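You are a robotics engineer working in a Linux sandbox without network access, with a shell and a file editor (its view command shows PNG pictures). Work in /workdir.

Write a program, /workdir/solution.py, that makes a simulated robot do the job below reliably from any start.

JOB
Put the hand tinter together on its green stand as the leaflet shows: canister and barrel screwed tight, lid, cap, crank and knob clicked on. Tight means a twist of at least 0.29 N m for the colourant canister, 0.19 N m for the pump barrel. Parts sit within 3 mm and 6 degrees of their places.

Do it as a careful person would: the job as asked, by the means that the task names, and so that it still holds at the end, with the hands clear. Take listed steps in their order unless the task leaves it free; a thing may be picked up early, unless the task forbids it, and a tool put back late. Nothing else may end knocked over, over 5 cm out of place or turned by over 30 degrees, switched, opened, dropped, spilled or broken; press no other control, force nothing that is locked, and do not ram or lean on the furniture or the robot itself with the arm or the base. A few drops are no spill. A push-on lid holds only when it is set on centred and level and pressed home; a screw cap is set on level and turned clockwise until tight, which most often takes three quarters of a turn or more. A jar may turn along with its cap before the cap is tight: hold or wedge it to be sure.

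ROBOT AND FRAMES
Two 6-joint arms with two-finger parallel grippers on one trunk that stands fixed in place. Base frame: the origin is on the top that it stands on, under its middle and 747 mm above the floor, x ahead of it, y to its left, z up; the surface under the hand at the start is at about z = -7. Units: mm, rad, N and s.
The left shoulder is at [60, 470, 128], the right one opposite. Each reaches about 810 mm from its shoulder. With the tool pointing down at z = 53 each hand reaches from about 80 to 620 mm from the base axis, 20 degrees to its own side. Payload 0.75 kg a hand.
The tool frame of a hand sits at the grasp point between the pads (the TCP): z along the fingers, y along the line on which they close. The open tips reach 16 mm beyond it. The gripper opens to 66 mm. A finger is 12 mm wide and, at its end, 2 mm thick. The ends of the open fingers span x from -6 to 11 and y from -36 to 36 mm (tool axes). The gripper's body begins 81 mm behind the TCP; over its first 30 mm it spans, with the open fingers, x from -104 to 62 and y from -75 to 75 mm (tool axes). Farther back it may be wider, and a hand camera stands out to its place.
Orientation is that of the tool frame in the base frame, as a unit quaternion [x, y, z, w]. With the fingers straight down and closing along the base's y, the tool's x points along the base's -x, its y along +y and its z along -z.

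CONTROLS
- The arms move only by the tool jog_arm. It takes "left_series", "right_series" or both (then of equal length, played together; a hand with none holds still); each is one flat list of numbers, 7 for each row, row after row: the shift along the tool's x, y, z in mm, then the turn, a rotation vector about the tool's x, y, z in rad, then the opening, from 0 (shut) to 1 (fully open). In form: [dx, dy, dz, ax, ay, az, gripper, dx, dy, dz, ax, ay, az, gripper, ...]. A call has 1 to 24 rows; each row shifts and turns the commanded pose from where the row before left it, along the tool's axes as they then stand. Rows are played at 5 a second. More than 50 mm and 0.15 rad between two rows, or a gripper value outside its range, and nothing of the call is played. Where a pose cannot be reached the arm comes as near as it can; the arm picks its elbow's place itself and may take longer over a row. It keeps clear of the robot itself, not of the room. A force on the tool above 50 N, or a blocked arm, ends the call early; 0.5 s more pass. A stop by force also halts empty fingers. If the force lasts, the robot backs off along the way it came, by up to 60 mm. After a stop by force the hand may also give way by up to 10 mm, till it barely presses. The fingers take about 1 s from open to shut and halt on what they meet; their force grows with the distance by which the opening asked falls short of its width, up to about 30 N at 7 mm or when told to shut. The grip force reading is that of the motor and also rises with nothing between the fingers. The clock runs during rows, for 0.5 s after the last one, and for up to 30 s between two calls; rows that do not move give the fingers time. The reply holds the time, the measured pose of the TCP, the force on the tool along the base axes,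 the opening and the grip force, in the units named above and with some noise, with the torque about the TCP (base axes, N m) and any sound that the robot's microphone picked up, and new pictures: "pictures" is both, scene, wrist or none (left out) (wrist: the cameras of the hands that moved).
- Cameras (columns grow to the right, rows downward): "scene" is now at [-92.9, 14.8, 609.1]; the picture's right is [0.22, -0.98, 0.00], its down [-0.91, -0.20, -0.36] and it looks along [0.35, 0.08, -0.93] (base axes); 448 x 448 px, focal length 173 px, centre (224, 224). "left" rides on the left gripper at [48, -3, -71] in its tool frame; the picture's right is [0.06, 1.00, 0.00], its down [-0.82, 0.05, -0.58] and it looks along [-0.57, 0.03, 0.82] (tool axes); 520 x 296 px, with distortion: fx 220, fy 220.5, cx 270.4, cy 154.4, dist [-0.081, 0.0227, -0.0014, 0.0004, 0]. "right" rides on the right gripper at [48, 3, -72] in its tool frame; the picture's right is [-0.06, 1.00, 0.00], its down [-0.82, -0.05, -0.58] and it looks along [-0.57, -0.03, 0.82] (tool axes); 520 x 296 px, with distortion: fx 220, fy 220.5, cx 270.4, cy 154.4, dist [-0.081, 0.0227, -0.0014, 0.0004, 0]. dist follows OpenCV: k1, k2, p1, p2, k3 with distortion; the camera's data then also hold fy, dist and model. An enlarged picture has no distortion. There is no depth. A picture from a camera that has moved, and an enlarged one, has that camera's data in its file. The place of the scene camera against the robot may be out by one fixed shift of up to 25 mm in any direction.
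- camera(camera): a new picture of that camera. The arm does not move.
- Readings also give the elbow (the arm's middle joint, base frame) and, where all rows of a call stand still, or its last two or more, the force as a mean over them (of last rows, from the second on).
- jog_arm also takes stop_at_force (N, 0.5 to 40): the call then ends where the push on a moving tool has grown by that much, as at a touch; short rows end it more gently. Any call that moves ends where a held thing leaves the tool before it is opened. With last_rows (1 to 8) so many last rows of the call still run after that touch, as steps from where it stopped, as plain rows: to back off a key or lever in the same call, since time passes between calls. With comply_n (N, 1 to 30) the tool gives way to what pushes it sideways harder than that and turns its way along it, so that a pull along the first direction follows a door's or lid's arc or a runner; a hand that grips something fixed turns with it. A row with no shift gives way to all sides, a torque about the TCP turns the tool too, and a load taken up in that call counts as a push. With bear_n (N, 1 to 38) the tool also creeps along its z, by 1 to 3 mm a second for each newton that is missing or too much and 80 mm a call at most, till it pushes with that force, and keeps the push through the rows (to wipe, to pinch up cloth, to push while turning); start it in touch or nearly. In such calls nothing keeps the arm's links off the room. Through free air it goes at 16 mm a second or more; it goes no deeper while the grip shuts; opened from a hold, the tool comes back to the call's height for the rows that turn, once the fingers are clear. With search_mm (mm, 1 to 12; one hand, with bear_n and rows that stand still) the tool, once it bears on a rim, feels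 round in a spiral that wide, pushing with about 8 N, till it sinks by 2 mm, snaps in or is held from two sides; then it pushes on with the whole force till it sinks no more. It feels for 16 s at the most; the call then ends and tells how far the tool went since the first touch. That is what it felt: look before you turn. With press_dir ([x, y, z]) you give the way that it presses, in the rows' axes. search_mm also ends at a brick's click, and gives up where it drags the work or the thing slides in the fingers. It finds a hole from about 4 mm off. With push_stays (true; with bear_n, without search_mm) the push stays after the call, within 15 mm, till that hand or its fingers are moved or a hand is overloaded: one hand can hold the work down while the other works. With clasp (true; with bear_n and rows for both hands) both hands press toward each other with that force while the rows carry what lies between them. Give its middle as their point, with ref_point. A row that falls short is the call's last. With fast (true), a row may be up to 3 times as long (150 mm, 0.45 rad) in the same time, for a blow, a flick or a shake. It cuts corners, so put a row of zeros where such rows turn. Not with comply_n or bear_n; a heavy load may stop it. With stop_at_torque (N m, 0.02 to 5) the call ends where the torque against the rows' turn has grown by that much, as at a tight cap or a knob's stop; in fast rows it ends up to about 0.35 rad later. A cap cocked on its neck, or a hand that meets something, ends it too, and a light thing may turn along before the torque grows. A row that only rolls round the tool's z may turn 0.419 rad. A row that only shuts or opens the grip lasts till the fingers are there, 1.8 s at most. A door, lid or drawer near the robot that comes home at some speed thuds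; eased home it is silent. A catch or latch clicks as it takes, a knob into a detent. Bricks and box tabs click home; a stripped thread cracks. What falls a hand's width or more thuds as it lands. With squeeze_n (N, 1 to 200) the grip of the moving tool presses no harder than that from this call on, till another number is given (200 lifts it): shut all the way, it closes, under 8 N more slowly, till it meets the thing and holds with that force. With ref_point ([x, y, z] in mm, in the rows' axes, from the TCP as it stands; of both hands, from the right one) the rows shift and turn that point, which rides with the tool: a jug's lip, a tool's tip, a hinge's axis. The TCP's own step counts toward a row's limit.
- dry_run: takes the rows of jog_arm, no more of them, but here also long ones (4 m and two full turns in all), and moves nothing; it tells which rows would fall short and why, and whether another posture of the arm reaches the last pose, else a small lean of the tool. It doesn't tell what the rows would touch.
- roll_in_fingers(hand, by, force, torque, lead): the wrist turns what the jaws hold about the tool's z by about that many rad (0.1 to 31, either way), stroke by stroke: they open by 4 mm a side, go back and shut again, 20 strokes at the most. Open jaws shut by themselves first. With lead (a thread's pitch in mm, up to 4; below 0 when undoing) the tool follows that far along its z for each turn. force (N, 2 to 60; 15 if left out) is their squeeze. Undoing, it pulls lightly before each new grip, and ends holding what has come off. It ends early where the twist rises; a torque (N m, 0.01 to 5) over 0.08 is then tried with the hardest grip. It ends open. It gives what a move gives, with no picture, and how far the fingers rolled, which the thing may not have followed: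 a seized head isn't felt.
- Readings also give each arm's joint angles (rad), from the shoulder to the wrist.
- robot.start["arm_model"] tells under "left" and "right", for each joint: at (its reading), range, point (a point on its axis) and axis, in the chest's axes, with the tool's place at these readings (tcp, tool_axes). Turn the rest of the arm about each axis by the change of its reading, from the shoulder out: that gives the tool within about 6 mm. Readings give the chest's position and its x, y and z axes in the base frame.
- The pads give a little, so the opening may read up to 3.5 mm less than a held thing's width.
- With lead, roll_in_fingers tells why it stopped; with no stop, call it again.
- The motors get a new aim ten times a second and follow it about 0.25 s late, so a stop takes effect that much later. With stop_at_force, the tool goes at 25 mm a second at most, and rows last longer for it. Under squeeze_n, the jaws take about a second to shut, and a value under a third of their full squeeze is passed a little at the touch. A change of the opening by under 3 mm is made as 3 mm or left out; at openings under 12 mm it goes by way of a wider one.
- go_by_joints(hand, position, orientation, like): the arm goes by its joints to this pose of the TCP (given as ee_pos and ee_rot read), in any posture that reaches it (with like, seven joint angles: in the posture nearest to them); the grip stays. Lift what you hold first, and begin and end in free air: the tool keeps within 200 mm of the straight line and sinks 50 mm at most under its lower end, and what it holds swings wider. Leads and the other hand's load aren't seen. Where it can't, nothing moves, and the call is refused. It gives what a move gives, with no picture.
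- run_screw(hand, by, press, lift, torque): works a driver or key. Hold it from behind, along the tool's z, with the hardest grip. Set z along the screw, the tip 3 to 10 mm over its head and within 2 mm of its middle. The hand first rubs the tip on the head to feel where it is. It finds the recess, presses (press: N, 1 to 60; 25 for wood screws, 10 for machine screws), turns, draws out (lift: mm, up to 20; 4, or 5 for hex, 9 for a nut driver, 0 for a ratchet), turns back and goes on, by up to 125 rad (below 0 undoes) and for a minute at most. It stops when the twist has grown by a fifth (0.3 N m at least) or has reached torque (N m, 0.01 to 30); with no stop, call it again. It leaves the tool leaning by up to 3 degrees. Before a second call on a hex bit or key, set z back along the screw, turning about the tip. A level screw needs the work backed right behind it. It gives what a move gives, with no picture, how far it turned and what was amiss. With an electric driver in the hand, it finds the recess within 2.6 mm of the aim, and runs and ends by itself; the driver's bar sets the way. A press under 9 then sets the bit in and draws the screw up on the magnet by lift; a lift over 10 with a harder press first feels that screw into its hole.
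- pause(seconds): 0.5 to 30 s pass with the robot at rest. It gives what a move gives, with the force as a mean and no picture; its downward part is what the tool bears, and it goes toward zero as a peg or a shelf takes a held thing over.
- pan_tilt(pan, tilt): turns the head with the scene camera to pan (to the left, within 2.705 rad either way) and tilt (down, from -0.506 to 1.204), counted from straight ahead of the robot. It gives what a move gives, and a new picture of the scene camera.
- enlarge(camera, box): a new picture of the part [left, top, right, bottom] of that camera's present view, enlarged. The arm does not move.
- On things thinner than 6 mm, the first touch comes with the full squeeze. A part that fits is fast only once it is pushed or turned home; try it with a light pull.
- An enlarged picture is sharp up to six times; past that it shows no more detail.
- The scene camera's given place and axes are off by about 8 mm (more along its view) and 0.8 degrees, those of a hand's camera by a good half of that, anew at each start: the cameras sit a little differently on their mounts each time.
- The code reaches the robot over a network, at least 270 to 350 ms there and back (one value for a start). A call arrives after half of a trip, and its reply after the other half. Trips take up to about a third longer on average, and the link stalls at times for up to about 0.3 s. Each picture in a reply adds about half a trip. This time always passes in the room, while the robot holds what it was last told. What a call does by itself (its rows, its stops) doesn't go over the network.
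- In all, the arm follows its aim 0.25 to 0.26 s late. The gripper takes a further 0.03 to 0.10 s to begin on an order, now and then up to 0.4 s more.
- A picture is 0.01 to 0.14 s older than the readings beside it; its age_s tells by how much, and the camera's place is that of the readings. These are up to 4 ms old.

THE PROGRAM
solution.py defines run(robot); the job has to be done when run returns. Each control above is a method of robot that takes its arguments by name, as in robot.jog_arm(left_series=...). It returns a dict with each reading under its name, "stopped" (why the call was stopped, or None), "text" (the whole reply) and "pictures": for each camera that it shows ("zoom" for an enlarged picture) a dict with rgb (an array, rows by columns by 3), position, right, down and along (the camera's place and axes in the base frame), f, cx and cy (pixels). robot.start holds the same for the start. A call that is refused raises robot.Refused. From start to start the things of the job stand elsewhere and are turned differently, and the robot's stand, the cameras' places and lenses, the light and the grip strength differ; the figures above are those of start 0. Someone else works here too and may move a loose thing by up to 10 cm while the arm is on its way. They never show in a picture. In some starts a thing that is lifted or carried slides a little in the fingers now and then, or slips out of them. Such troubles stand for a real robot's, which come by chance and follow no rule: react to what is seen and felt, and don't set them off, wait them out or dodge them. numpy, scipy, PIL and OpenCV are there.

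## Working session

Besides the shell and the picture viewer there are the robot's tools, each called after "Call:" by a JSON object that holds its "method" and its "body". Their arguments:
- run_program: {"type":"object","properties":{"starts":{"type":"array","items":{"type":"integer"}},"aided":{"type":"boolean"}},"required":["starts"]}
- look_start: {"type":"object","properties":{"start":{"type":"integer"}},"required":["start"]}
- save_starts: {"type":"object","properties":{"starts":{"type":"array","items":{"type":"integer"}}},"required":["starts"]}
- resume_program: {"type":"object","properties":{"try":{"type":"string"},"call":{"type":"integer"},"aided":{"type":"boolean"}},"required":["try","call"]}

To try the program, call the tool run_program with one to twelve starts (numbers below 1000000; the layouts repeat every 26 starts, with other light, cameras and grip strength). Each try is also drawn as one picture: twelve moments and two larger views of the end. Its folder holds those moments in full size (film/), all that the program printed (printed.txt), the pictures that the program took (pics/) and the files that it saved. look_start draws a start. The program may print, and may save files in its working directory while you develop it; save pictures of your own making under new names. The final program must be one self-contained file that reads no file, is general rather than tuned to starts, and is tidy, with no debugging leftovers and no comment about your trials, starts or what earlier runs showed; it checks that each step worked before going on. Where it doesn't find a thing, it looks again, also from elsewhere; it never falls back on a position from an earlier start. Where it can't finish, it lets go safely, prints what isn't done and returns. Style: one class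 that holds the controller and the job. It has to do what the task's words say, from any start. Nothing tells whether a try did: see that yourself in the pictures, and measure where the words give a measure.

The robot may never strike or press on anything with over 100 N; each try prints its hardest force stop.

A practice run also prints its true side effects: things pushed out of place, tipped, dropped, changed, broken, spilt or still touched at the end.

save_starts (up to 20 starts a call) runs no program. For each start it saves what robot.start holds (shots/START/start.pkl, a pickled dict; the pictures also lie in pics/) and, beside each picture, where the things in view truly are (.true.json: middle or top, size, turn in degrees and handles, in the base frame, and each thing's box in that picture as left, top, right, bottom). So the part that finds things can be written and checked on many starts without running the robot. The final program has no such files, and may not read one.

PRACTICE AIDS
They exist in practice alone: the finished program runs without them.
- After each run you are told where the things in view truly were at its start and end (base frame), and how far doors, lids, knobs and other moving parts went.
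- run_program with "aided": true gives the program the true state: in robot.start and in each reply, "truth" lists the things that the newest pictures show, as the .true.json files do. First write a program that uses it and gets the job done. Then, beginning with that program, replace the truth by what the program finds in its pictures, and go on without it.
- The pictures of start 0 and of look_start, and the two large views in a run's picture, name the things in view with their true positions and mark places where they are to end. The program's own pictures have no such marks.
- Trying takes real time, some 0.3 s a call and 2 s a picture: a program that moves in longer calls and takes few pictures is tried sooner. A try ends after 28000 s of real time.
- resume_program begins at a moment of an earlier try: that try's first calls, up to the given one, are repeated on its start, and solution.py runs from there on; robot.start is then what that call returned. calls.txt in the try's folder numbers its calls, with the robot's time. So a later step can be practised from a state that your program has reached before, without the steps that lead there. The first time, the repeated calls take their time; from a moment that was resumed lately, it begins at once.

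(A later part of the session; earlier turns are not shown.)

View /tmp/m.jpg

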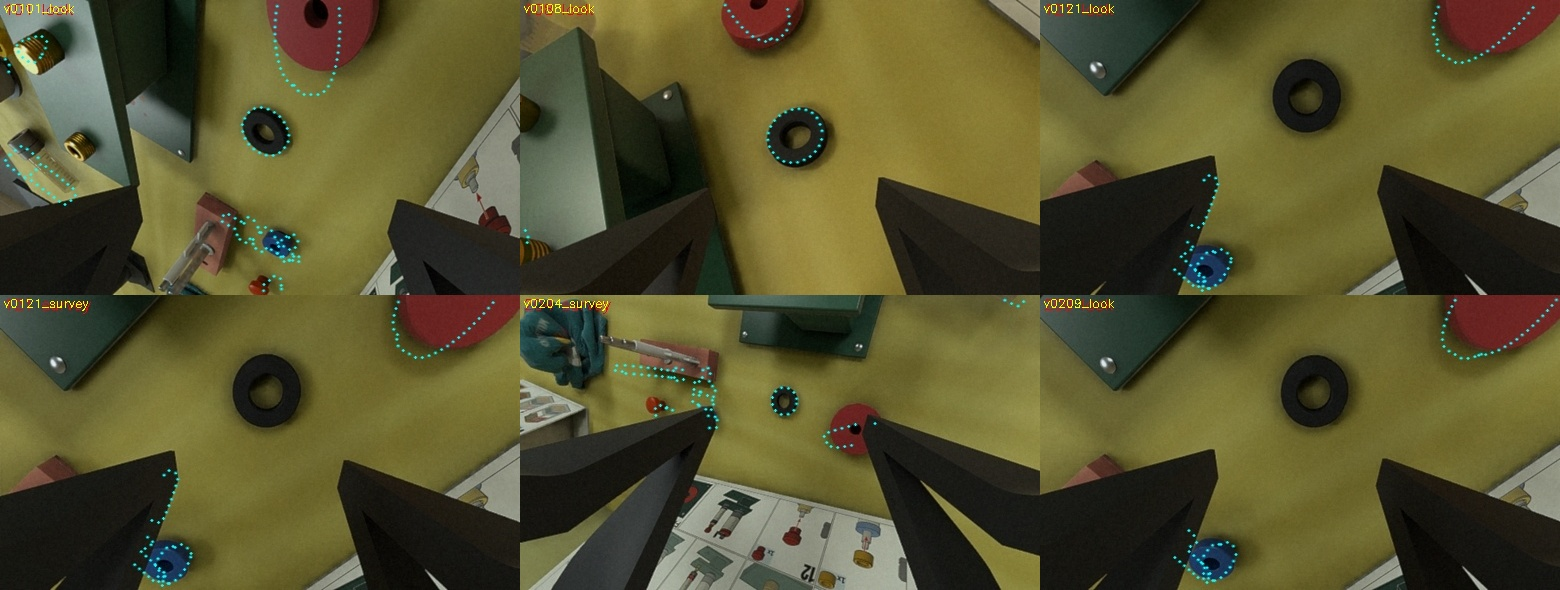

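```bash
cd /workdir && cat parts/h_job.py
```

```text
    # ------------------------------------------------------------ choosing a grasp

    def ease(self, side, name, pose, rise):
        """How well each grasp of a part at a pose can be come to, and left upward by rise."""
        grasps = grasps_of(name)
        tools = pose @ grasps.tools
        index = np.flatnonzero((tools[:, 2, 2] < -0.3) & (abs(tools[:, 2, 1]) < 0.55))
        tools = tools[index]
        q = inverse(side, np.array([tools, tools @ shift(0, 0, -20), tools @ shift(0, 0, -NEAR),
                                    shift(0, 0, min(rise / 2, 25)) @ tools, shift(0, 0, rise) @ tools]))
        score, others = np.full(len(index), -np.inf), self.obstacles(name) + self.limits
        for opening in np.unique(grasps.opening):
            some = np.flatnonzero(self.reaches(side, q).all(0) & (grasps.opening[index] == opening))
            balls = arm_balls(side, q[:, some], hand_balls(opening))
            above, slim = balls[..., 2] - balls[..., 3] - self.table.height, balls[..., 3] < 11
            high = np.where(slim, above - min(self.sunk(name, pose), 0) > 1.2, above > 4).all((0, 2))
            some, balls = some[high], balls[:, high]
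            if len(some):
                slim = balls[0, 0, :, 3] < 11
                tips = clearance(balls[:, :, slim], others, 8).min(0)
                rest = clearance(balls[:, :, ~slim], others, 16).min(0)
                trunk = clearance(placed(tools[some], hand_balls(opening)), self.trunk, 50)
                score[some] = np.where((tips > 1) & (rest > 1),
                                       1.5 * (tips - 8) + 0.8 * (rest - 16) - (50 - trunk) ** 3 / 1500, -np.inf)
        score -= awkwardness(q).max(0) + 8 * abs(tools[:, 2, 1])
        for bad, near, cost in self.bad_grasps:
            score[(norm((tools - bad)[:, :3, 3], axis=1) < near) & (angle_between(tools, bad) < near * DEG)] -= cost
        good = score > -np.inf
        return Record(side=side, pose=pose, rise=rise, index=index[good], score=score[good], q=q[0, good])

    def sunk(self, name, pose):
        """The height of a part's lowest point over the table; below zero by the error of measurement."""
        return apply(pose, corners_of(SHAPES[name]))[:, 2].min() - self.table.height

    def carry(self, name, here, there):
        """The best way to take a part from one pose to another in one grip."""
        grasps = grasps_of(name)
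        if not len(here.index) or not len(there.index):
            return Record(score=-np.inf)
        start = here.score - grasps.cost[here.index] - 1.5 * np.sqrt(abs(here.q - self.joints(here.side)).max(1))
        total = start[:, None] + there.score - 0.5 * abs(here.q[:, None] - there.q).max(2)
        total[grasps.key[here.index, None] != grasps.key[there.index]] = -np.inf
        i, j = np.unravel_index(total.argmax(), total.shape)
        first, second = here.index[i], there.index[j]
        return Record(score=total[i, j], name=name, side=here.side, rise=here.rise, goal=there.pose, direct=False,
                      tool=here.pose @ grasps.tools[first], grasp=grasps.tools[second],
                      width=grasps.width[first], opening=grasps.opening[first])

    def plan(self, step, favoured):
        """How to move a part next: to its place, or to a spot where it can be gripped better."""
        name, pose = step.name, self.loose[step.name].pose
        entry = self.on_stand(step.x, step.entry)[:3, 3] - pose[:3, 3]
        rise = max(45, entry[2] + 12) if norm(entry[:2]) < 30 else 45
        home = self.ease('left', name, self.on_stand(step.x, step.rest), step.entry - step.rest + HOVER)
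        here = [self.ease('left', name, pose, rise)]
        best = self.carry(name, here[0], home)
        best.direct = True
        best.score += 10 * (favoured == 'left')
        if best.score < -20 or favoured == 'right':
            here = [h for h in (*here, self.ease('right', name, pose, rise)) if len(h.index)]
            for spot in self.free_spots(name) if here else []:
                for (stage, onward), h in product(self.stages(name, spot, home), here):
                    option = self.carry(name, h, stage if h.side == 'left' else self.ease('right', name, stage.pose, 45))
                    option.score += onward / 2 - 6 - 3 * (stage.pose[2, 2] < 0.9) + 10 * (h.side == favoured)
                    best = max(best, option, key=lambda o: o.score)
        return best if best.score > -np.inf else None

    def stages(self, name, spot, home):
        """The ways to set a part down on a spot, each with how well it gets home from there."""
        stages = [self.ease('left', name, shift(*spot) @ rest, 45) for rest in set_downs(name)]
        onward = [max(self.carry(name, stage, home).score, -150) for stage in stages]
        regrips = np.array([[self.carry(name, first, second).score - 15 for second in stages] for first in stages])
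        for _ in range(2):
            onward = np.maximum(onward, (regrips + onward).max(1))
        return list(zip(stages, onward))

    def allowed_plan(self, step, favoured):
        for _ in range(10):
            plan = self.plan(step, favoured)
            if not plan or all(self.allows(plan.side, plan.tool @ shift(0, 0, -back)) for back in (0, NEAR)):
                return plan
            self.bad_grasps += [(plan.tool, 10, np.inf), (plan.tool, 25, 5)]
        return None

    def free_spots(self, name):
        """A few open places on the table, between the part and the stand."""
        points = np.array([(x, y, self.table.height) for x in range(120, 480, 30) for y in range(-150, 480, 30)])
        room = np.minimum(clearance(np.c_[points + 10 * Z, np.zeros(len(points))][:, None], self.obstacles(name), 110),
                          [inset(self.table, p) - 30 for p in points])
        merit = room - 0.08 * norm(points - self.last_seen[name], axis=1)
        merit[room < size_of(SHAPES[name]) / 2 + 5] = -np.inf
        chosen = []
        while len(chosen) < 5 and merit.max() > -np.inf:
            chosen.append(points[merit.argmax()])
            merit[norm(points - chosen[-1], axis=1) < 100] = -np.inf
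        return chosen

    # ------------------------------------------------------------ handling

    def reach_for(self, step):
        """Bring a hand before a part, looking at it on the way, and return the plan that still holds."""
        name, looked, hopeless = step.name, None, 0
        for count in range(9):
            if name not in self.loose:
                self.search(name)
                looked = None
            plan = self.allowed_plan(step, looked)
            if plan:
                side, before, far = plan.side, plan.tool @ shift(0, 0, -NEAR), plan.tool @ shift(0, 0, -FAR)
                left = untwist(inv(self.tool(side)) @ before)
                if looked == side and norm(left[:3]) < 12 + 2 * count and norm(left[3:]) < 0.3:
                    return plan
                self.call_on(side)
                if self.hands[side].opening != plan.opening:
                    self.grip(side, plan.opening)
                self.travel(side, far if looked != side and self.room(side, inverse(side, far[None]))[0] > 10 else before)
            else:
                hopeless += 1
                side = hopeless < 3 and self.peek(self.loose[name].place[None], np.ones(1))[0]
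                if not side:
                    self.false_places.append((name, self.loose.pop(name).place, 0.15))
                    raise Mishap('no hand can get at it')
            self.look_over(side, name, looked == side)
            if plan and name not in self.loose:
                self.bad_grasps.append((plan.tool, 25, 5))
            looked = side
        raise Mishap('its place stays unsure')

    def take(self, plan):
        side, hand = plan.side, self.hands[plan.side]
        if hand.opening != plan.opening:
            self.grip(side, plan.opening)
        self.bad_grasps.append((plan.tool, 25, 5))
        self.reach_in(side, plan.tool)
        self.grip(side, 0, squeeze_n=SOFT_SQUEEZE if plan.name in SOFT else FULL_SQUEEZE)
        place = self.loose.pop(plan.name).place
        if not (-9.5 if plan.name in SOFT else -5) < self.reading[side + '_width'] - plan.width < 2:
            self.false_places.append((plan.name, place, 0.08))
            raise Mishap('the grip missed')
        off = inv(self.tool(side)) @ plan.tool
        pose, site = off @ inv(plan.grasp), apply(off, PADS)
        pose = nudged(pose, site, np.r_[-site[1] * Y, pose[1, 2] * np.cross(Y, pose[:3, 2])])  # the pads square it up
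        hand.load = Record(name=plan.name, solids=SHAPES[plan.name], width=plan.width, opening=plan.opening, pose=pose)
        if self.glide(side, shift(0, 0, plan.rise) @ self.tool(side), 5, stop_at_force=BUMP + 5):
            raise Mishap('it is caught')
        self.bad_grasps.pop()

    def reach_in(self, side, tool):
        """Bring the open fingers round something, moving along them."""
        for back, allowed in ((32, 25), (18, 25), (10, 6), (4, 6), (0, 1.7)):
            goal = tool @ shift(0, 0, -back)
            stopped = self.glide(side, goal, 4, free=back > 15, stop_at_force=BUMP)
            if not stopped and norm((self.tool(side) - goal)[:3, 3]) > allowed:
                stopped = self.glide(side, goal, stop_at_force=BUMP)
            if stopped or norm((self.tool(side) - goal)[:3, 3]) > max(allowed, 6):
                raise Mishap('the fingers met something')

    def check_load(self, side, view):
        """Measure how the part lies between the fingers: it may have slid or swung."""
        load, tool = self.hands[side].load, self.tool(side)
        kind, local = KINDS[load.name], Record(**vars(view))
        local.pose, local.hidden_by = inv(tool) @ view.pose, [body(view.shot.fingers, np.eye(4))]
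        others = [body(b.solids, inv(tool) @ b.pose) for b in self.mounted.values()]
        squash = 1 - (self.reading[side + '_width'] + 0.8) / load.width if load.name in SOFT else 0
        solids = moved(load.solids, frame(np.eye(3) - squash * np.outer(load.pose[1, :3], load.pose[1, :3])))

        def fit_from(slide, swing):
            pose = nudged(load.pose, PADS, np.r_[-slide * tool[2, :3] * (1, 0, 1), swing * DEG * Y])
            fit = refine(local, body(solids, pose), others, [1.8, 0.8, 1.8, 0.02, 0.05, 0.04], 3.5)
            change = fit.pose @ inv(load.pose)
            surprise = np.hypot(norm(apply(change, PADS) - PADS) / 3, angle_between(fit.pose, load.pose) / (4 * DEG))
            fit.rating = (fit.support + fit.all_round) / 2 / kind.usual - 0.06 * np.log(1 + surprise ** 2)
            return fit

        slides = [s for s in (-16, -11, -7, -3, 0, 3, 7, 12, 17) if abs(s - 4) < max(9, size_of(solids) / 5)]
        fit = max((fit_from(*start) for start in product(slides, (0, -4, 4, -10, 10, -20, 20))),
                  key=lambda other: other.rating)
        if fit.rating < 0.5 or self.reading[side + '_width'] < 0.75 * load.width:
            raise Mishap('it does not lie well between the fingers')
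        load.pose = fit.pose
        return fit

    def lower(self, side, pose, caught, rocks=0):
        """Lower the load to a pose, or until it bears on something. Returns the height of its foot.

        The joints are springs, so the length of a step bounds its push. Below caught it may push harder.
        """
        load, stalls = self.hands[side].load, 0
        reached = self.foot_height(side)
        while reached > pose[2, 3] and stalls < (4 if pose[2, 3] + 7 < reached < caught else 2) and not self.clicked:
            if rocks > 0 and stalls < 2:
                self.rock(side, 3 + 1.5 * stalls)
            else:
                self.glide(side, shift(0, 0, reached - pose[2, 3] - 4 - stalls) @ pose @ inv(load.pose), 2.5)
            before, reached = reached, self.foot_height(side)
            stalls, rocks = (stalls + 1, rocks) if before - reached < 1.1 else (0, rocks - 1)
        return reached

    def let_go(self, side, level=None):
        hand = self.hands[side]
        self.relax(side)
        load, hand.load = hand.load, None
        pose = self.tool(side) @ load.pose
        self.note(load.name, Record(solids=load.solids, pose=pose, level=level, rating=0.0,
                                    place=apply(pose, middle_of(load.solids))))
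        self.grip(side, load.opening)
        self.withdraw(side)

    def set_down(self, side, pose):
        """Put the load on the table."""
        load = self.hands[side].load
        self.travel(side, shift(0, 0, 35) @ pose @ inv(load.pose))
        self.check_load(side, self.look(side, apply(self.tool(side) @ load.pose, middle_of(load.solids)), 60))
        self.come_down(side, shift(0, 0, 7) @ pose @ inv(load.pose))
        self.lower(side, shift(0, 0, -2) @ pose, -np.inf)
        self.let_go(side, self.table.height)

    def fetch(self, step):
        """Get a part into the left hand, held so that it can go to its place."""
        for _ in range(5):
            plan = self.reach_for(step)
            self.take(plan)
            if plan.direct:
                return
            self.set_down(plan.side, plan.goal)
        raise Mishap('no good grip was found')

    # ------------------------------------------------------------ assembling

    def check_base(self, step, view, others):
        """Measure where what a part goes on lies, as this posture of the arm sees it."""
        stand = stand_pose(self.errors)
        solids = [s for name in step.on for s in moved(self.mounted[name].solids, inv(stand) @ self.mounted[name].pose)]
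        others = others + [b for name, b in self.mounted.items() if name not in step.on]
        fit = refine(view, body(solids, stand), others, [2, 2, 1.5, 0.002, 0.002, 0.002], 3)
        self.bias = (fit.pose @ shift(step.x, 0, step.rest) - stand @ shift(step.x, 0, step.rest))[:3, 3]
        if fit.support < 0.4:
            self.bias = np.zeros(3)
        return fit

    def insert(self, step):
        """Set the part in the left hand on its place, and let go."""
        load = self.hands['left'].load
        for _ in range(3):
            self.travel('left', self.on_stand(step.x, step.entry + HOVER) @ inv(load.pose))
            view = self.look_at_column(step, step.entry + HOVER)
            self.check_load('left', view)
            self.check_base(step, view, [body(load.solids, self.tool('left') @ load.pose)])
            start, end = (self.on_stand(step.x, height) @ inv(load.pose) for height in (step.entry + 5, step.rest))
            self.check_way(start, end)
            self.come_down('left', start)
            if self.feel_in(step):
                self.let_go('left')
                return
            self.glide('left', shift(0, 0, HOVER - 5) @ start, 5)
        raise Mishap('it does not go in')

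    def feel_in(self, step):
        """Lower the load on its place. Where it stands on a rim, lift it and try the next likeliest spot.

        Tells whether it may be let go: it is caught, or else so far down that it cannot fall off.
< truncated lines 262-290 >
...ad.pose)[2, 3] > 12:
                break
            force += 3 * (before - reached < 5)
            stalls += before - reached < 1 and reached < home[2, 3] + 6
            reached = self.foot_height('left')
        return self.foot_height('left')

    def check_way(self, start, end):
        """Make sure that the hand, as it holds the part now, can go from one pose to another."""
        q = inverse('left', between(start, end, 15))
        balls = hand_balls(self.hands['left'].load.opening)
        if not self.reaches('left', q).all() or clearance(arm_balls('left', q, balls), self.obstacles()).min() < -2:
            raise Mishap('it has moved too far between the fingers')

    def look_at_column(self, step, foot):
        low, high = min(foot, step.entry) - 30, max(foot, min(step.entry, step.caught + 30)) + step.height
        low = min(low, step.rest) if step.entry - step.rest < 50 else low
        return self.look_at('left', apply(self.on_stand(step.x, 0), turned('', (36, low), (36, high)).corners))

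    def inspect(self, step, heights):
        """Look at a part's place. Tells whether the part stands there, its foot at one of some heights."""
        kind, view = KINDS[step.name], self.look_at_column(step, heights[0])
        self.check_base(step, view, [body(kind.solids, self.on_stand(step.x, heights[0]))])
        place, others = self.on_stand(step.x, 0), [b for name, b in self.mounted.items() if name != step.name]
        known = [inv(place) @ self.loose[step.name].pose] if step.name in self.loose else []
        known = [pose for pose in known if norm(pose[:2, 3]) < 40]

        def fit_from(pose, spread):
            spreads = [spread, spread, 1 + spread, spread / 35, spread / 35, 0.15]
            fit = refine(view, body(kind.solids, place @ pose), others, spreads, 3.5 if pose[2, 2] > 0.95 else 7)
            fit = rated(view, kind, fit, others)
            if spread == 1:
                fit.rating = fit.all_round / kind.usual * ramp(fit.shown, 0.2, 0.45)
            return fit

        fit = best_of(fit_from(shift(0, 0, foot), 1) for foot in heights)
        rivals = [fit_from(shift(0, 0, foot), 1) for foot in np.arange(max(heights) + 5, step.entry + 3, 4)]
        if fit.rating < 0.85:
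            rivals += [fit_from(pose, 5) for pose in known + misplacements(step)]
            rivals += [fit_from(turn(Z, way * DEG) @ shift(0, 0, heights[0]), 1)
                       for way in range(15, 0 if kind.is_round else 360, 15)]
        fit = max(fit, *rivals, key=lambda other: other.rating + 0.12 * (other is fit))
        offset = inv(place) @ fit.pose
        ray = unit((offset - inv(place) @ view.pose)[:3, 3])  # along it, the fit is least sure
        offset[:3, 3] -= ray * np.clip(offset[:2, 3] @ ray[:2] / (ray[:2] @ ray[:2] + 0.1), -4, 4)
        lean, heading = np.arccos(min(offset[2, 2], 1)), 0 if kind.is_round else np.arctan2(offset[1, 0], offset[0, 0])
        heading = np.arctan(np.tan(heading)) if step.name == 'paddle' else heading
        aligned = abs(heading) < 3 * DEG
        stands = norm(offset[:2, 3]) < 3 and offset[2, 3] < max(heights) + 3.5 and lean < 8 * DEG and aligned
        if fit.rating > 0.62:
            fit.level = None
            fit.stuck = norm(offset[:2, 3]) < 4.5 and offset[2, 3] < step.caught + 2 and aligned
            self.note(step.name, fit)
        elif known:
            del self.loose[step.name]
        return fit.rating > 0.62 and stands

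    def confirm(self, step, *heights):
        """Inspect a part from where the hand is, and if that leaves a doubt, from elsewhere too."""
        top, tool = self.on_stand(step.x, step.rest + step.height), self.tool('left')
        steepness = unit((tool @ self.mount('left') - top)[:3, 3])[2]
        if steepness < 0.975 and norm((tool - top)[:2, 3]) < 90 and self.inspect(step, heights):
            if steepness < 0.9 or self.loose[step.name].rating > 0.95:
                return True
        self.face(step)
        return self.inspect(step, heights)

    def free_sector(self, step, tool, opening):
        """The widest angle that the upright hand can roll through round a part, and the pose where that begins."""
        q = np.tile(inverse('left', tool), (59, 1))
        q[:, 5] = np.linspace(-2.9, 2.9, 59) + self.offsets('left')[5]
        tools = forward('left', q)
        room = np.min([self.room('left', inverse('left', shift(0, 0, height) @ tools), opening, step.name)
                       for height in (step.home - step.rest, 0, 25)], 0)
        runs = [list(run) for free, run in groupby(range(len(room)), lambda i: room[i] > 2) if free]
        run = max(runs, key=len, default=[])
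        if len(run) < 3:
            raise Mishap('there is no room to turn it')
        return 0.1 * (len(run) - 1), tools[run[0]]

    def screw(self, step):
        """Turn a part clockwise, stroke by stroke, until the twist shows that it is tight.

        The wrist springs back from such a stop, so last strokes follow in which the pads slip.
        """
        width, height, squeeze = SCREW_GRIPS[step.name]
        opening, clear = min(WIDEST, width + 12), step.height - height + 25
        stroke, first = self.free_sector(step, self.on_stand(step.x, step.rest + height + TIP) @ pointing(0), opening)
        self.grip('left', opening)
        self.travel('left', shift(0, 0, clear) @ first)
        if self.come_down('left', first, stop_at_force=BUMP):
            raise Mishap('the fingers met something')
        total, limit, stops, tight = 0.0, TURNS + 4, 0, False
        while total < limit - 0.05:
            start = shift(0, 0, -min(total, TURNS) * LEAD) @ first
            self.roll(inverse('left', start)[5] - self.joints('left')[5], 0.35, 0)
            if norm((self.tool('left') - start)[:3, 3]) > 1.3:
                self.glide('left', start, free=True)
            self.grip('left', 0, squeeze_n=squeeze if total < TURNS + 0.5 or tight else FULL_SQUEEZE)
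            if not -5 < self.reading['left_width'] - width < 2:
                raise Mishap('it is not between the fingers')
            before, angle = self.joints('left')[5], min(stroke, limit - total, max(TURNS - total, 0) + 0.7)
            stopped = self.roll(angle, 0.2 if total + angle < TURNS - 1 else 0.1, LEAD if total < TURNS else 0,
                                **({} if tight else {'stop_at_torque': 1.25 * step.torque}))
            total += max(self.joints('left')[5] - before, 0) if stopped else angle
            stops = stops + 1 if stopped else 0
            if stopped and (total > TURNS - 1 or stops == 3):
                tight, limit = True, total + 0.4
                self.tight |= total > TURNS - 1
            self.grip('left', opening)
        self.glide('left', shift(0, 0, clear + 10) @ self.tool('left'))
        return tight

    def roll(self, angle, step, lead, **options):
        """Turn the left hand about its own axis, going along it by lead for each rad."""
        self.anchor('left')
        hand, count = self.hands['left'], int(abs(angle) / step) + 1
        hand.command = inverse('left', forward('left', hand.command) @ shift(0, 0, lead * angle))
        hand.command[5] += angle
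        return self.jog('left', np.tile([0, 0, lead, 0, 0, 1], (count, 1)) * angle / count, **options)

    def press(self, step, pose):
        """Press a part home with the fingertips, until it clicks if it is to. A stiff rod is held by its end."""
        stiff = step.name in STIFF
        height = corners_of([s for s in SHAPES[step.name] if abs(s.middle[0]) < 1])[:, 2].max() - 7 * stiff
        top, home = apply(pose, height * Z), self.on_stand(step.x, step.home + height)[:3, 3]
        tool = self.pressing_pose(step, top, home, pose[:3, 2])
        self.grip('left', step.tips)
        self.travel('left', shift(0, 0, 36) @ tool)
        if self.come_down('left', shift(0, 0, 5) @ tool, stop_at_force=BUMP):
            raise Mishap('the fingers met something')
        self.take_aim('left', (PAD_X, 0, TIP), top, True)
        self.rock('left', 5)
        if stiff:
            self.grip('left', 0, squeeze_n=FULL_SQUEEZE)
        goal = shift(*home - top) @ tool
        forces = [15, 25, 33, 38] if step.snaps else list(range(10, 39, 4 if stiff else 8))
        while forces and self.tool('left')[2, 3] > goal[2, 3] + (-6 if step.snaps or stiff else 0.5):
            before = self.tool('left')[2, 3]
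            self.bear('left', forces[0], 7, goal)
            if before - self.tool('left')[2, 3] < 6 and forces.pop(0) >= step.firmly and self.clicked:
                break
        if stiff:
            self.relax('left')
            self.grip('left', step.tips)
        self.glide('left', shift(0, 0, 40) @ self.tool('left'), 8)
        return self.clicked or not step.snaps

    def pressing_pose(self, step, top, home, axis):
        """The upright hand with its tips on a point, turned so that they would level a cocked part."""
        tools = shift(*top) @ pointing(self.random.uniform(0, 2 * np.pi, 60)) @ shift(-PAD_X, 0, -TIP)
        q = inverse('left', np.array([shift(*way) @ tools for way in (home - top, 0 * Z, 30 * Z)]))
        room = clearance(arm_balls('left', np.nan_to_num(q), hand_balls(step.tips)[hand_balls(0)[:, 3] > 2]),
                         self.obstacles(step.name), 12).min(0)
        merit = room + 50 * abs(tools[:, :3, 1] @ axis) - awkwardness(q[0]) - abs(q[0] - self.joints('left')).max(1)
        merit[~(self.reaches('left', q).all(0) & (room > 0))] = -np.inf
        if merit.max() == -np.inf:
            raise Mishap('there is no room to press it')
        return tools[merit.argmax()]

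    @contextmanager
    def avoiding(self, thing):
        self.furniture.append(thing)
        try:
            yield
        finally:
            self.furniture.pop()

    def face(self, step):
        """Bring the open left hand where it sees a part's place aslant."""
        self.call_on('left')
        self.grip('left', WIDEST)
        target = self.on_stand(step.x, step.rest + step.height / 2)[:3, 3]
        column = turned('', (30, DECK), (30, min(step.entry, step.caught + 60) + step.height))
        with self.avoiding(body([column], self.on_stand(step.x, 0))):
            options = self.vantages('left', target, (150 + step.height / 2, 200 + step.height / 2), 12)
            options = self.random.permutation(options)[:60]
            if not len(options):
                raise Mishap('its place cannot be looked at')
            part = body(SHAPES[step.name], self.on_stand(step.x, step.rest))
            others = [b for name, b in self.mounted.items() if name != step.name]
            cameras = [Record(pose=tool @ self.mount('left'), hidden_by=[], **vars(HAND_LENS))
                       for tool in forward('left', options)]
            cost = [8 * abs(unit(c.pose[:3, 3] - target)[2] - 0.6) - 5 * outline(c, part, others).shown for c in cameras]
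            cost += awkwardness(options) + abs(options - self.joints('left')).max(1) / 2
            self.travel('left', forward('left', options[cost.argmin()]))

    def recover(self):
        """After a mishap: put down what is still held, and draw the hands clear."""
        for side, hand in self.hands.items():
            if hand.load and self.clicked:
                self.let_go(side)
            elif hand.load:
                self.put_away(side)
            elif norm(self.tool(side)[:3, 3] - PARKED[side][:3, 3]) > 60:
                if hand.opening == 0:
                    self.grip(side, min(WIDEST, self.reading[side + '_width'] + 12))
                self.withdraw(side)

    def put_away(self, side):
        """Lay the load on a free spot of the table, as it is held, feeling for the table."""
        load, tool = self.hands[side].load, self.tool(side)
        try:
            self.withdraw(side)
            self.last_seen[load.name] = tool[:3, 3]
            below = apply(frame(tool[:3, :3]) @ load.pose, corners_of(load.solids))[:, 2].min()
            goals = np.array([shift(*spot + (30 - below) * Z) @ turn(Z, angle) @ frame(tool[:3, :3])
                              for spot in self.free_spots(load.name) for angle in (0, 0.7, -0.7, 1.5, -1.5)])
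            room = self.room(side, inverse(side, goals.reshape(-1, 4, 4)))
            if len(room) and room.max() > 5:
                self.travel(side, goals[room.argmax()])
                self.lower(side, shift(0, 0, -45) @ self.tool(side) @ load.pose, -np.inf)
        finally:
            if self.hands[side].load:
                self.let_go(side, self.table.height)

    def fit_part(self, step):
        """One attempt at a step of the leaflet.

        A part that was pressed in vain is lifted and set on again; one that has clicked or got tight never is.
        """
        fast = self.clicked or self.tight
        seated = fast or (self.brought and self.confirm(step, step.rest, step.home) and not self.in_vain)
        self.in_vain = False
        if not seated:
            self.fetch(step)
            self.brought = True
            self.insert(step)
            seated = self.clicked or self.confirm(step, step.rest)
        if not seated and not (step.tips and getattr(self.loose.get(step.name), 'stuck', False)):
            raise Mishap('it does not sit on its place')
        if step.torque and not self.screw(step):
            raise Mishap('it does not get tight')
        if not seated or step.firmly or (step.snaps and not self.clicked):
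            self.in_vain = not self.press(step, self.on_stand(step.x, step.rest) if seated else self.loose[step.name].pose)
            if self.in_vain:
                raise Mishap('it does not click')
        if not (fast or self.clicked or (seated and step.home == step.rest) or self.confirm(step, step.home)):
            raise Mishap('it is not home')
        self.loose.pop(step.name, None)
        self.mounted[step.name] = body(SHAPES[step.name], stand_pose(self.errors) @ shift(step.x, 0, step.home))

    def try_step(self, step):
        self.clicked = self.tight = self.brought = self.in_vain = False
        self.bad_grasps.clear()
        for attempt in range(ATTEMPTS):
            try:
                if attempt:
                    self.recover()
                self.fit_part(step)
                return
            except self.troubles as trouble:
                print(f'{step.name}: {trouble}')
        raise Mishap(f'the {step.name} could not be fitted')

    def run(self):
        try:
            self.get_ready()
            for step in STEPS:
                self.try_step(step)
        except self.troubles as trouble:
            print(f'Giving up: {trouble}. Not done: {", ".join(self.to_do())}.')
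        for finish in (self.recover, lambda: self.park('left'), lambda: self.park('right')):
            try:
                finish()
            except self.troubles as trouble:
                print(f'While clearing the hands: {trouble}')


def run(robot):
    Assembler(robot).run()
```

```bash
cd /workdir && cat parts/b_models.py; sed -n 1,110p parts/f_control.py; grep -h "cal right" runs/05[01]_start*/trace.txt | sed 's/.*stand//' 
```

```text
# ---------------------------------------------------------------- the things

# The stand's frame: on the table under the middle of the top plate, x toward the pump.
CANISTER_X, PUMP_X, DECK = -40.0, 45.0, 70.0
STAND = [box('green', (-90, 90), (-50, 60), (0, 6), 1.2), box('green', (-69.5, -5), (-20, 30), (3, 61), 1.5),
         box('green', (-85, 85), (-40, 40), (58, DECK), 1.5),
         turned('brass', (9, DECK), (9, 89.6), (8, 90.6), x=CANISTER_X),
         turned('brass', (9, DECK), (9, 80.5), (8, 81.5), x=PUMP_X)]
LEAFLET = [solid('white', [(x, y, z) for x, z in ((0, 0), (193, 0), (135, 265)) for y in (-210, 210)])]
RACK = [box('wood', (-90, 90), (-20, 20), (0, 20), 1)]
RACK_PLACES = {'paddle': shift(-65, 0, 4), 'plunger': shift(0, 0, 4)}
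POLE = [turned('black', (56, -10), (56, 60)), turned('black', (40, 60), (40, 125)),
        solid('black', corners_of([turned('black', (22, 100), (22, 110)), turned('black', (18, 490), (18, 500), x=-120)]))]
POLE_GUARD = [solid('', corners_of([turned('', (45, 110), (45, 120)), turned('', (45, 520), (90, 660), x=-120)]))]
WALL = [box('', (0, 500), (-1500, 1500), (-100, 1200))]
ARM_PLATE = [box('slate', (-215, 106), (-106, 106), (-3, 0))]
ARM_FOOT = [box('black', (-215, 45), (-106, 106), (-12, 0)), box('black', (-200, 0), (-55, 55), (0, 70)),
            turned('black', (102, 0), (102, 22), (78, 30)), turned('black', (78, 0), (78, 80), (62, 160))]

SHAPES = {
    'seal': [turned('black', (18, 0), (19, 1), (19, 7), (18, 8))],
    'canister': [turned('grey', (27, 0), (28, 1), (28, 35.5)), turned('clear', (28, 35.5), (28, 105))],
    'paddle': [turned('white', (4.5, 0), (6, 1.5), (6, 103)), turned('steel', (4, 103), (4, 112), (3, 113)),
               box('white', (-21, 21), (-1.5, 1.5), (27, 44)), box('white', (-21, 21), (-1.5, 1.5), (51.5, 68.5))],
    'lid': [turned('red', (23, 0), (24.5, 1.5), (24.5, 7)), turned('red', (28, 7), (29, 8), (29, 16), (28, 17))],
    'crank': [turned('black', (11, 0), (11, 15), (9.5, 16.5)), box('black', (0, 39), (-5, 5), (0.5, 5.5)),
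              turned('black', (3.5, 5.5), (6, 12), (6, 24), (4, 27), x=35)],
    'valve': [turned('brass', (3.5, 0), (5, 1.5), (5, 13)), turned('brass', (8, 13), (8, 22.5), (6.5, 24))],
    'barrel': [turned('grey', (17, 0), (18, 1), (18, 30)), turned('clear', (15, 30), (15, 95))],
    'plunger': [turned('white', (10.5, 0), (11.5, 1), (11.5, 14)), turned('steel', (6, 14), (6, 96)),
                turned('steel', (4, 96), (4, 105), (3, 106))],
    'cap': [turned('blue', (10, 0), (11.5, 1.5), (11.5, 7)), turned('blue', (16, 7), (17, 8), (17, 16.3), (16, 17.3))],
    'collar': [turned('yellow', (11, 0), (12, 1), (12, 13), (11, 14))],
    'knob': [turned('red', (9, 0), (10, 1), (10, 12)), turned('red', (10, 12), (15, 15), (15, 23), (11, 26))],
}


def resting(solids, tilt, roll=0, spin=0):
    """The pose in which solids, turned by so many degrees, touch the ground."""
    pose = turn(Y, tilt * DEG) @ turn(X, roll * DEG) @ turn(Z, spin * DEG)
    return shift(0, 0, -apply(pose, corners_of(solids))[:, 2].min()) @ pose


def kind_of(solids, colour, patch, usual, *attitudes, step=12, sweep=180):
    """What to look for: a patch of colour so many mm wide, the share of the outline
    that usually shows as an edge, and the ways in which the thing can rest."""
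    is_round = np.ptp(corners_of(solids), axis=0)[:2].std() < 0.1
    rests = [resting(solids, *np.atleast_1d(a)) for a in attitudes]
    return Record(solids=solids, colour=colour, patch=patch, usual=usual, is_round=is_round,
                  rests=[turn(Z, yaw * DEG) @ rest for rest in rests
                         for yaw in ([0] if is_round and abs(rest[2, 2]) > 0.99 else range(-sweep, sweep, step))])


def resting_as(kind, rests):
    return Record(**{**vars(kind), 'rests': rests})


def rack_with(*names):
    return kind_of(RACK + [s for name in names for s in moved(RACKED[name].solids, RACK_PLACES[name])],
                   'white', 25, 0.62, 0, step=4)


STAND_KIND = kind_of(STAND, 'green', 80, 0.9, 0, step=6)
LEAFLET_KIND = kind_of(LEAFLET, 'white', 250, 0.8, 0, step=4, sweep=60)
RACKED = {'paddle': kind_of(SHAPES['paddle'], 'white', 30, 0.7, 0, step=8, sweep=90),
          'plunger': kind_of([turned('white', (1, 0), (11, 16), (11, 16.2)), *SHAPES['plunger'][1:]], 'white', 18, 0.6, 0)}
RACK_KINDS = {names: rack_with(*names) for names in (('paddle', 'plunger'), ('plunger',), ('paddle',))}
KINDS = {
    'seal': kind_of(SHAPES['seal'], 'black', 30, 0.95, 0, 90),
    'canister': kind_of(SHAPES['canister'], 'grey', 45, 0.6, 0, 90, 180, step=8),
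    'paddle': kind_of(SHAPES['paddle'], 'white', 35, 0.7, (90, 0, 78), (90, 0, 102), step=8),
    'lid': kind_of(SHAPES['lid'], 'red', 50, 0.8, 0, 90, 180),
    'crank': kind_of(SHAPES['crank'], 'black', 30, 0.87, 0, (8, 90), (8, -90)),
    'valve': kind_of(SHAPES['valve'], 'brass', 17, 0.9, 0, 90, 180, step=20),
    'barrel': kind_of(SHAPES['barrel'], 'grey', 32, 0.62, 0, 92.6, 180, step=8),
    'plunger': kind_of(SHAPES['plunger'], 'white', 20, 0.7, 0, 93.8, step=5),
    'cap': kind_of(SHAPES['cap'], 'blue', 30, 0.8, 0, 49, 90, 180, step=20),
    'collar': kind_of(SHAPES['collar'], 'yellow', 23, 0.9, 0, 90, step=20),
    'knob': kind_of(SHAPES['knob'], 'red', 28, 0.85, 0, 70, 90, 180, step=20),
}


def step_of(name, x, on, entry, caught, rest, home, torque=0.0, tips=0.0, snaps=False, firmly=0):
    """A step of the leaflet. The part goes at x, on the things named. By the height of its foot: it may
    touch them from entry on, can be let go once it is caught, and comes to rest. Then it is screwed
    home with a torque, or, if it snaps or sticks, pressed home with the fingertips so far apart,
    and at least so firmly."""
    return Record(name=name, x=x, on=on.split(), entry=entry, caught=caught, rest=rest, home=home,
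                  torque=torque, tips=tips, snaps=snaps, firmly=firmly, height=corners_of(SHAPES[name])[:, 2].max())


STEPS = [
    step_of('seal', CANISTER_X, 'stand', 91, 84, 70, 70, tips=26),
    step_of('canister', CANISTER_X, 'stand seal', 91, 88.3, 84, 78, torque=0.29),
    step_of('paddle', CANISTER_X, 'stand canister', 183, 100, 94, 94),
    step_of('lid', CANISTER_X, 'stand canister', 207, 181, 178, 177, tips=30, snaps=True),
    step_of('crank', CANISTER_X, 'lid', 207, 201.5, 198, 197, tips=11, snaps=True),
    step_of('valve', PUMP_X, 'stand', 82, 78, 71, 71, tips=5),
    step_of('barrel', PUMP_X, 'stand', 95, 78.7, 76, 70, torque=0.19),
    step_of('plunger', PUMP_X, 'stand barrel', 165, 163.2, 98, 98, tips=22),
    step_of('cap', PUMP_X, 'stand barrel', 204, 163.6, 159.5, 158.5, tips=22, snaps=True),
    step_of('collar', PUMP_X, 'lid cap', 204, 187, 176, 176, tips=17),
    step_of('knob', PUMP_X, 'lid cap collar', 204, 198.5, 195, 194, tips=5, snaps=True, firmly=33),
]
SOFT, STIFF = {'seal'}, {'plunger'}


def misplacements(step):
    """Poses in which a part may be left leaning or cocked on its place."""
    if step.height < 50:
        cases = [(4, step.caught + 2), *product((22, 45), (step.entry - 5, step.caught - 3))]
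    else:
        cases = [(2.5, step.rest), (3, step.caught - 10), (3, step.caught), (8, step.caught), (14, step.caught - 3)]
    return [turn(Z, way) @ shift(2.5 * (step.height < 50), 0, foot) @ turn(Y, lean * DEG) @ turn(Z, -way)
            for lean, foot in cases for way in np.arange(0, 360, 24 if lean * step.height > 1200 else 45) * DEG]

# ---------------------------------------------------------------- calibration

# What is measured at each start: for each arm six joint offsets and six errors of its camera's
# mount, six errors of the scene camera, and the stand's x, y, z and heading.
SLOTS = {'left': np.arange(12), 'right': np.arange(12, 24), 'scene': np.arange(24, 30), 'stand': np.arange(30, 34)}
ARM_DOUBT = np.r_[np.array([1, 0.6, 0.6, 2, 2, 2.5]) * DEG, 4, 4, 4, [0.5 * DEG] * 3]
DOUBT = np.r_[ARM_DOUBT, ARM_DOUBT, 15, 15, 15, [0.8 * DEG] * 3, 1e3, 1e3, 5, 10]
NOMINAL = np.r_[np.zeros(32), -5, 0]


def true_poses(shot, errors):
    """Where the camera, and the tool that it rides on, were for a picture."""
    own = errors[SLOTS[shot.camera]]
    camera = shot.given @ twist(own[-6:])
    if shot.camera == 'scene':
        return camera, None
    correction = forward(shot.camera, shot.q + own[:6]) @ inv(forward(shot.camera, shot.q))
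    return correction @ camera, correction @ shot.tool


def stand_pose(errors):
    x, y, z, heading = errors[SLOTS['stand']]
    return shift(x, y, z) @ turn(Z, heading)


def adjusted(errors, free, evidence):
    """The errors that best explain the edges seen of the stand and the fingers."""
    def misfit(values):
        trial = errors.copy()
        trial[free] = values
        parts = [((trial - NOMINAL) / DOUBT)[free]]
        for shot, solids, edges in evidence:
            camera, tool = true_poses(shot, trial)
            world = apply(stand_pose(trial) if solids is STAND else tool, edges.points)
            pixels = project(Record(pose=camera, f=edges.f, centre=edges.centre), world)
            error = ((pixels - edges.targets) * edges.normals).sum(1) / 0.6
            parts.append(error / (1 + (error / 2) ** 2) ** 0.25 * np.sqrt(edges.weight * min(1, 40 / len(error))))
        return np.concatenate(parts)
    result = errors.copy()
    result[free] = least_squares(misfit, errors[free], x_scale='jac', ftol=1e-5).x
    return result


# ---------------------------------------------------------------- the controller and the job

NEAR, FAR, HOVER = 50.0, 110.0, 24.0  # from where the hand looks before it grips, and before it inserts
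POISE = 4.5  # from where it takes aim
SOFT_SQUEEZE, FULL_SQUEEZE = 3, 200
TURNS, LEAD = 6 * np.pi, 1 / np.pi  # both threads: three turns of 2 mm
SCREW_GRIPS = {'canister': (56, 85, 20), 'barrel': (30, 80, FULL_SQUEEZE)}  # width, height of the tips, squeeze
ATTEMPTS = 8
DEAD_BAND = np.array([1, 1.2, 1.2, 1.5, 1.5, 6]) / 1000
STEERING = np.array([3, 3, 3, 0.03, 0.03, 0.03])
BUMP = 22.0


class Mishap(Exception):
    """Something went wrong that another attempt may put right."""


class Assembler:
    """Drives both arms. The left one assembles; the right one brings what is beyond its reach."""

    def __init__(self, robot):
        self.robot, self.reading = robot, robot.start
        self.troubles = (Mishap, robot.Refused, ValueError, LookupError, cv2.error)
        self.errors, self.bias = NOMINAL.copy(), np.zeros(3)
        self.hands = {}
        for side in SIDES:
            q = joints_in(self.reading, side)
            self.hands[side] = Record(command=q - lag(q, 0), sag=np.zeros(6), drag=np.zeros(6),
                                      mount=inv(forward(side, q)) @ given_pose(robot.start['pictures'][side]),
                                      opening=WIDEST, load=None)
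        self.table = Record(height=NOMINAL[32], rim=None)
        self.trunk = [body(POLE, np.eye(4))] + [body(ARM_FOOT, shift(*SHOULDER[side][:2], 0)) for side in SIDES]
        self.furniture, self.limits, self.rack, self.loose, self.mounted = [], [], [], {}, {}
        self.last_seen, self.false_places, self.bad_grasps = {}, [], []
        self.clicked = self.tight = self.brought = self.in_vain = False
        self.random = np.random.default_rng(0)

    # ------------------------------------------------------------ state

    def joints(self, side):
        return joints_in(self.reading, side) + self.offsets(side)

    def offsets(self, side):
        return self.errors[SLOTS[side][:6]]

    def read_tool(self, side):
        return frame(forward(side, joints_in(self.reading, side))[:3, :3], self.reading[side + '_ee_pos'])

    def tool(self, side):
        read = forward(side, joints_in(self.reading, side))
        return forward(side, self.joints(side)) @ inv(read) @ self.read_tool(side)

    def mount(self, side):
        return self.hands[side].mount @ twist(self.errors[SLOTS[side][6:]])

    def foot_height(self, side):
        return (self.tool(side) @ self.hands[side].load.pose)[2, 3]

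    def on_stand(self, x, height):
        return shift(*self.bias) @ stand_pose(self.errors) @ shift(x, 0, height)

    def fixed(self):
        return [*self.trunk, *self.furniture, *self.rack, *self.mounted.values()]

    def obstacles(self, but=None):
        return self.fixed() + [part for name, part in self.loose.items() if name != but]
 [277.8 255.4 -11.7] -104.6
 [236.6 110.4  -4.9] -92.9
 [169.5 144.   -3.6] -74.8
 [277.6 255.2 -11.9] -104.7
 [243.7 220.2  -9. ] -83.9
 [255.8 119.   -8.9] -94.8
 [251.8 152.9 -10.8] -91.6
 [279.6 147.2  -7.8] -91.1
 [277.2 140.6  -1. ] -95.6
 [281.  222.1  -5.4] -93.2
 [235.6 220.7  -8.2] -93.1
 [281.3 221.8  -5.4] -93.1
 [234.8 220.6  -8.6] -93.0
 [187.3 128.9  -6.4] -91.6
 [199.2 130.7  -6.6] -84.9
 [256.5 100.3  -4.4] 84.6
 [169.3 137.7  -5.3] -76.6
 [170.4 143.9  -2.5] -75.2
 [277.  255.6 -11.3] -104.7
 [244.3 220.1  -8.3] -84.0
 [255.5 119.3  -8.3] -94.8
 [252.2 153.6 -12.3] -92.0
 [279.6 147.4  -9.4] -91.0
 [277.6 140.2  -1.1] -95.6
```

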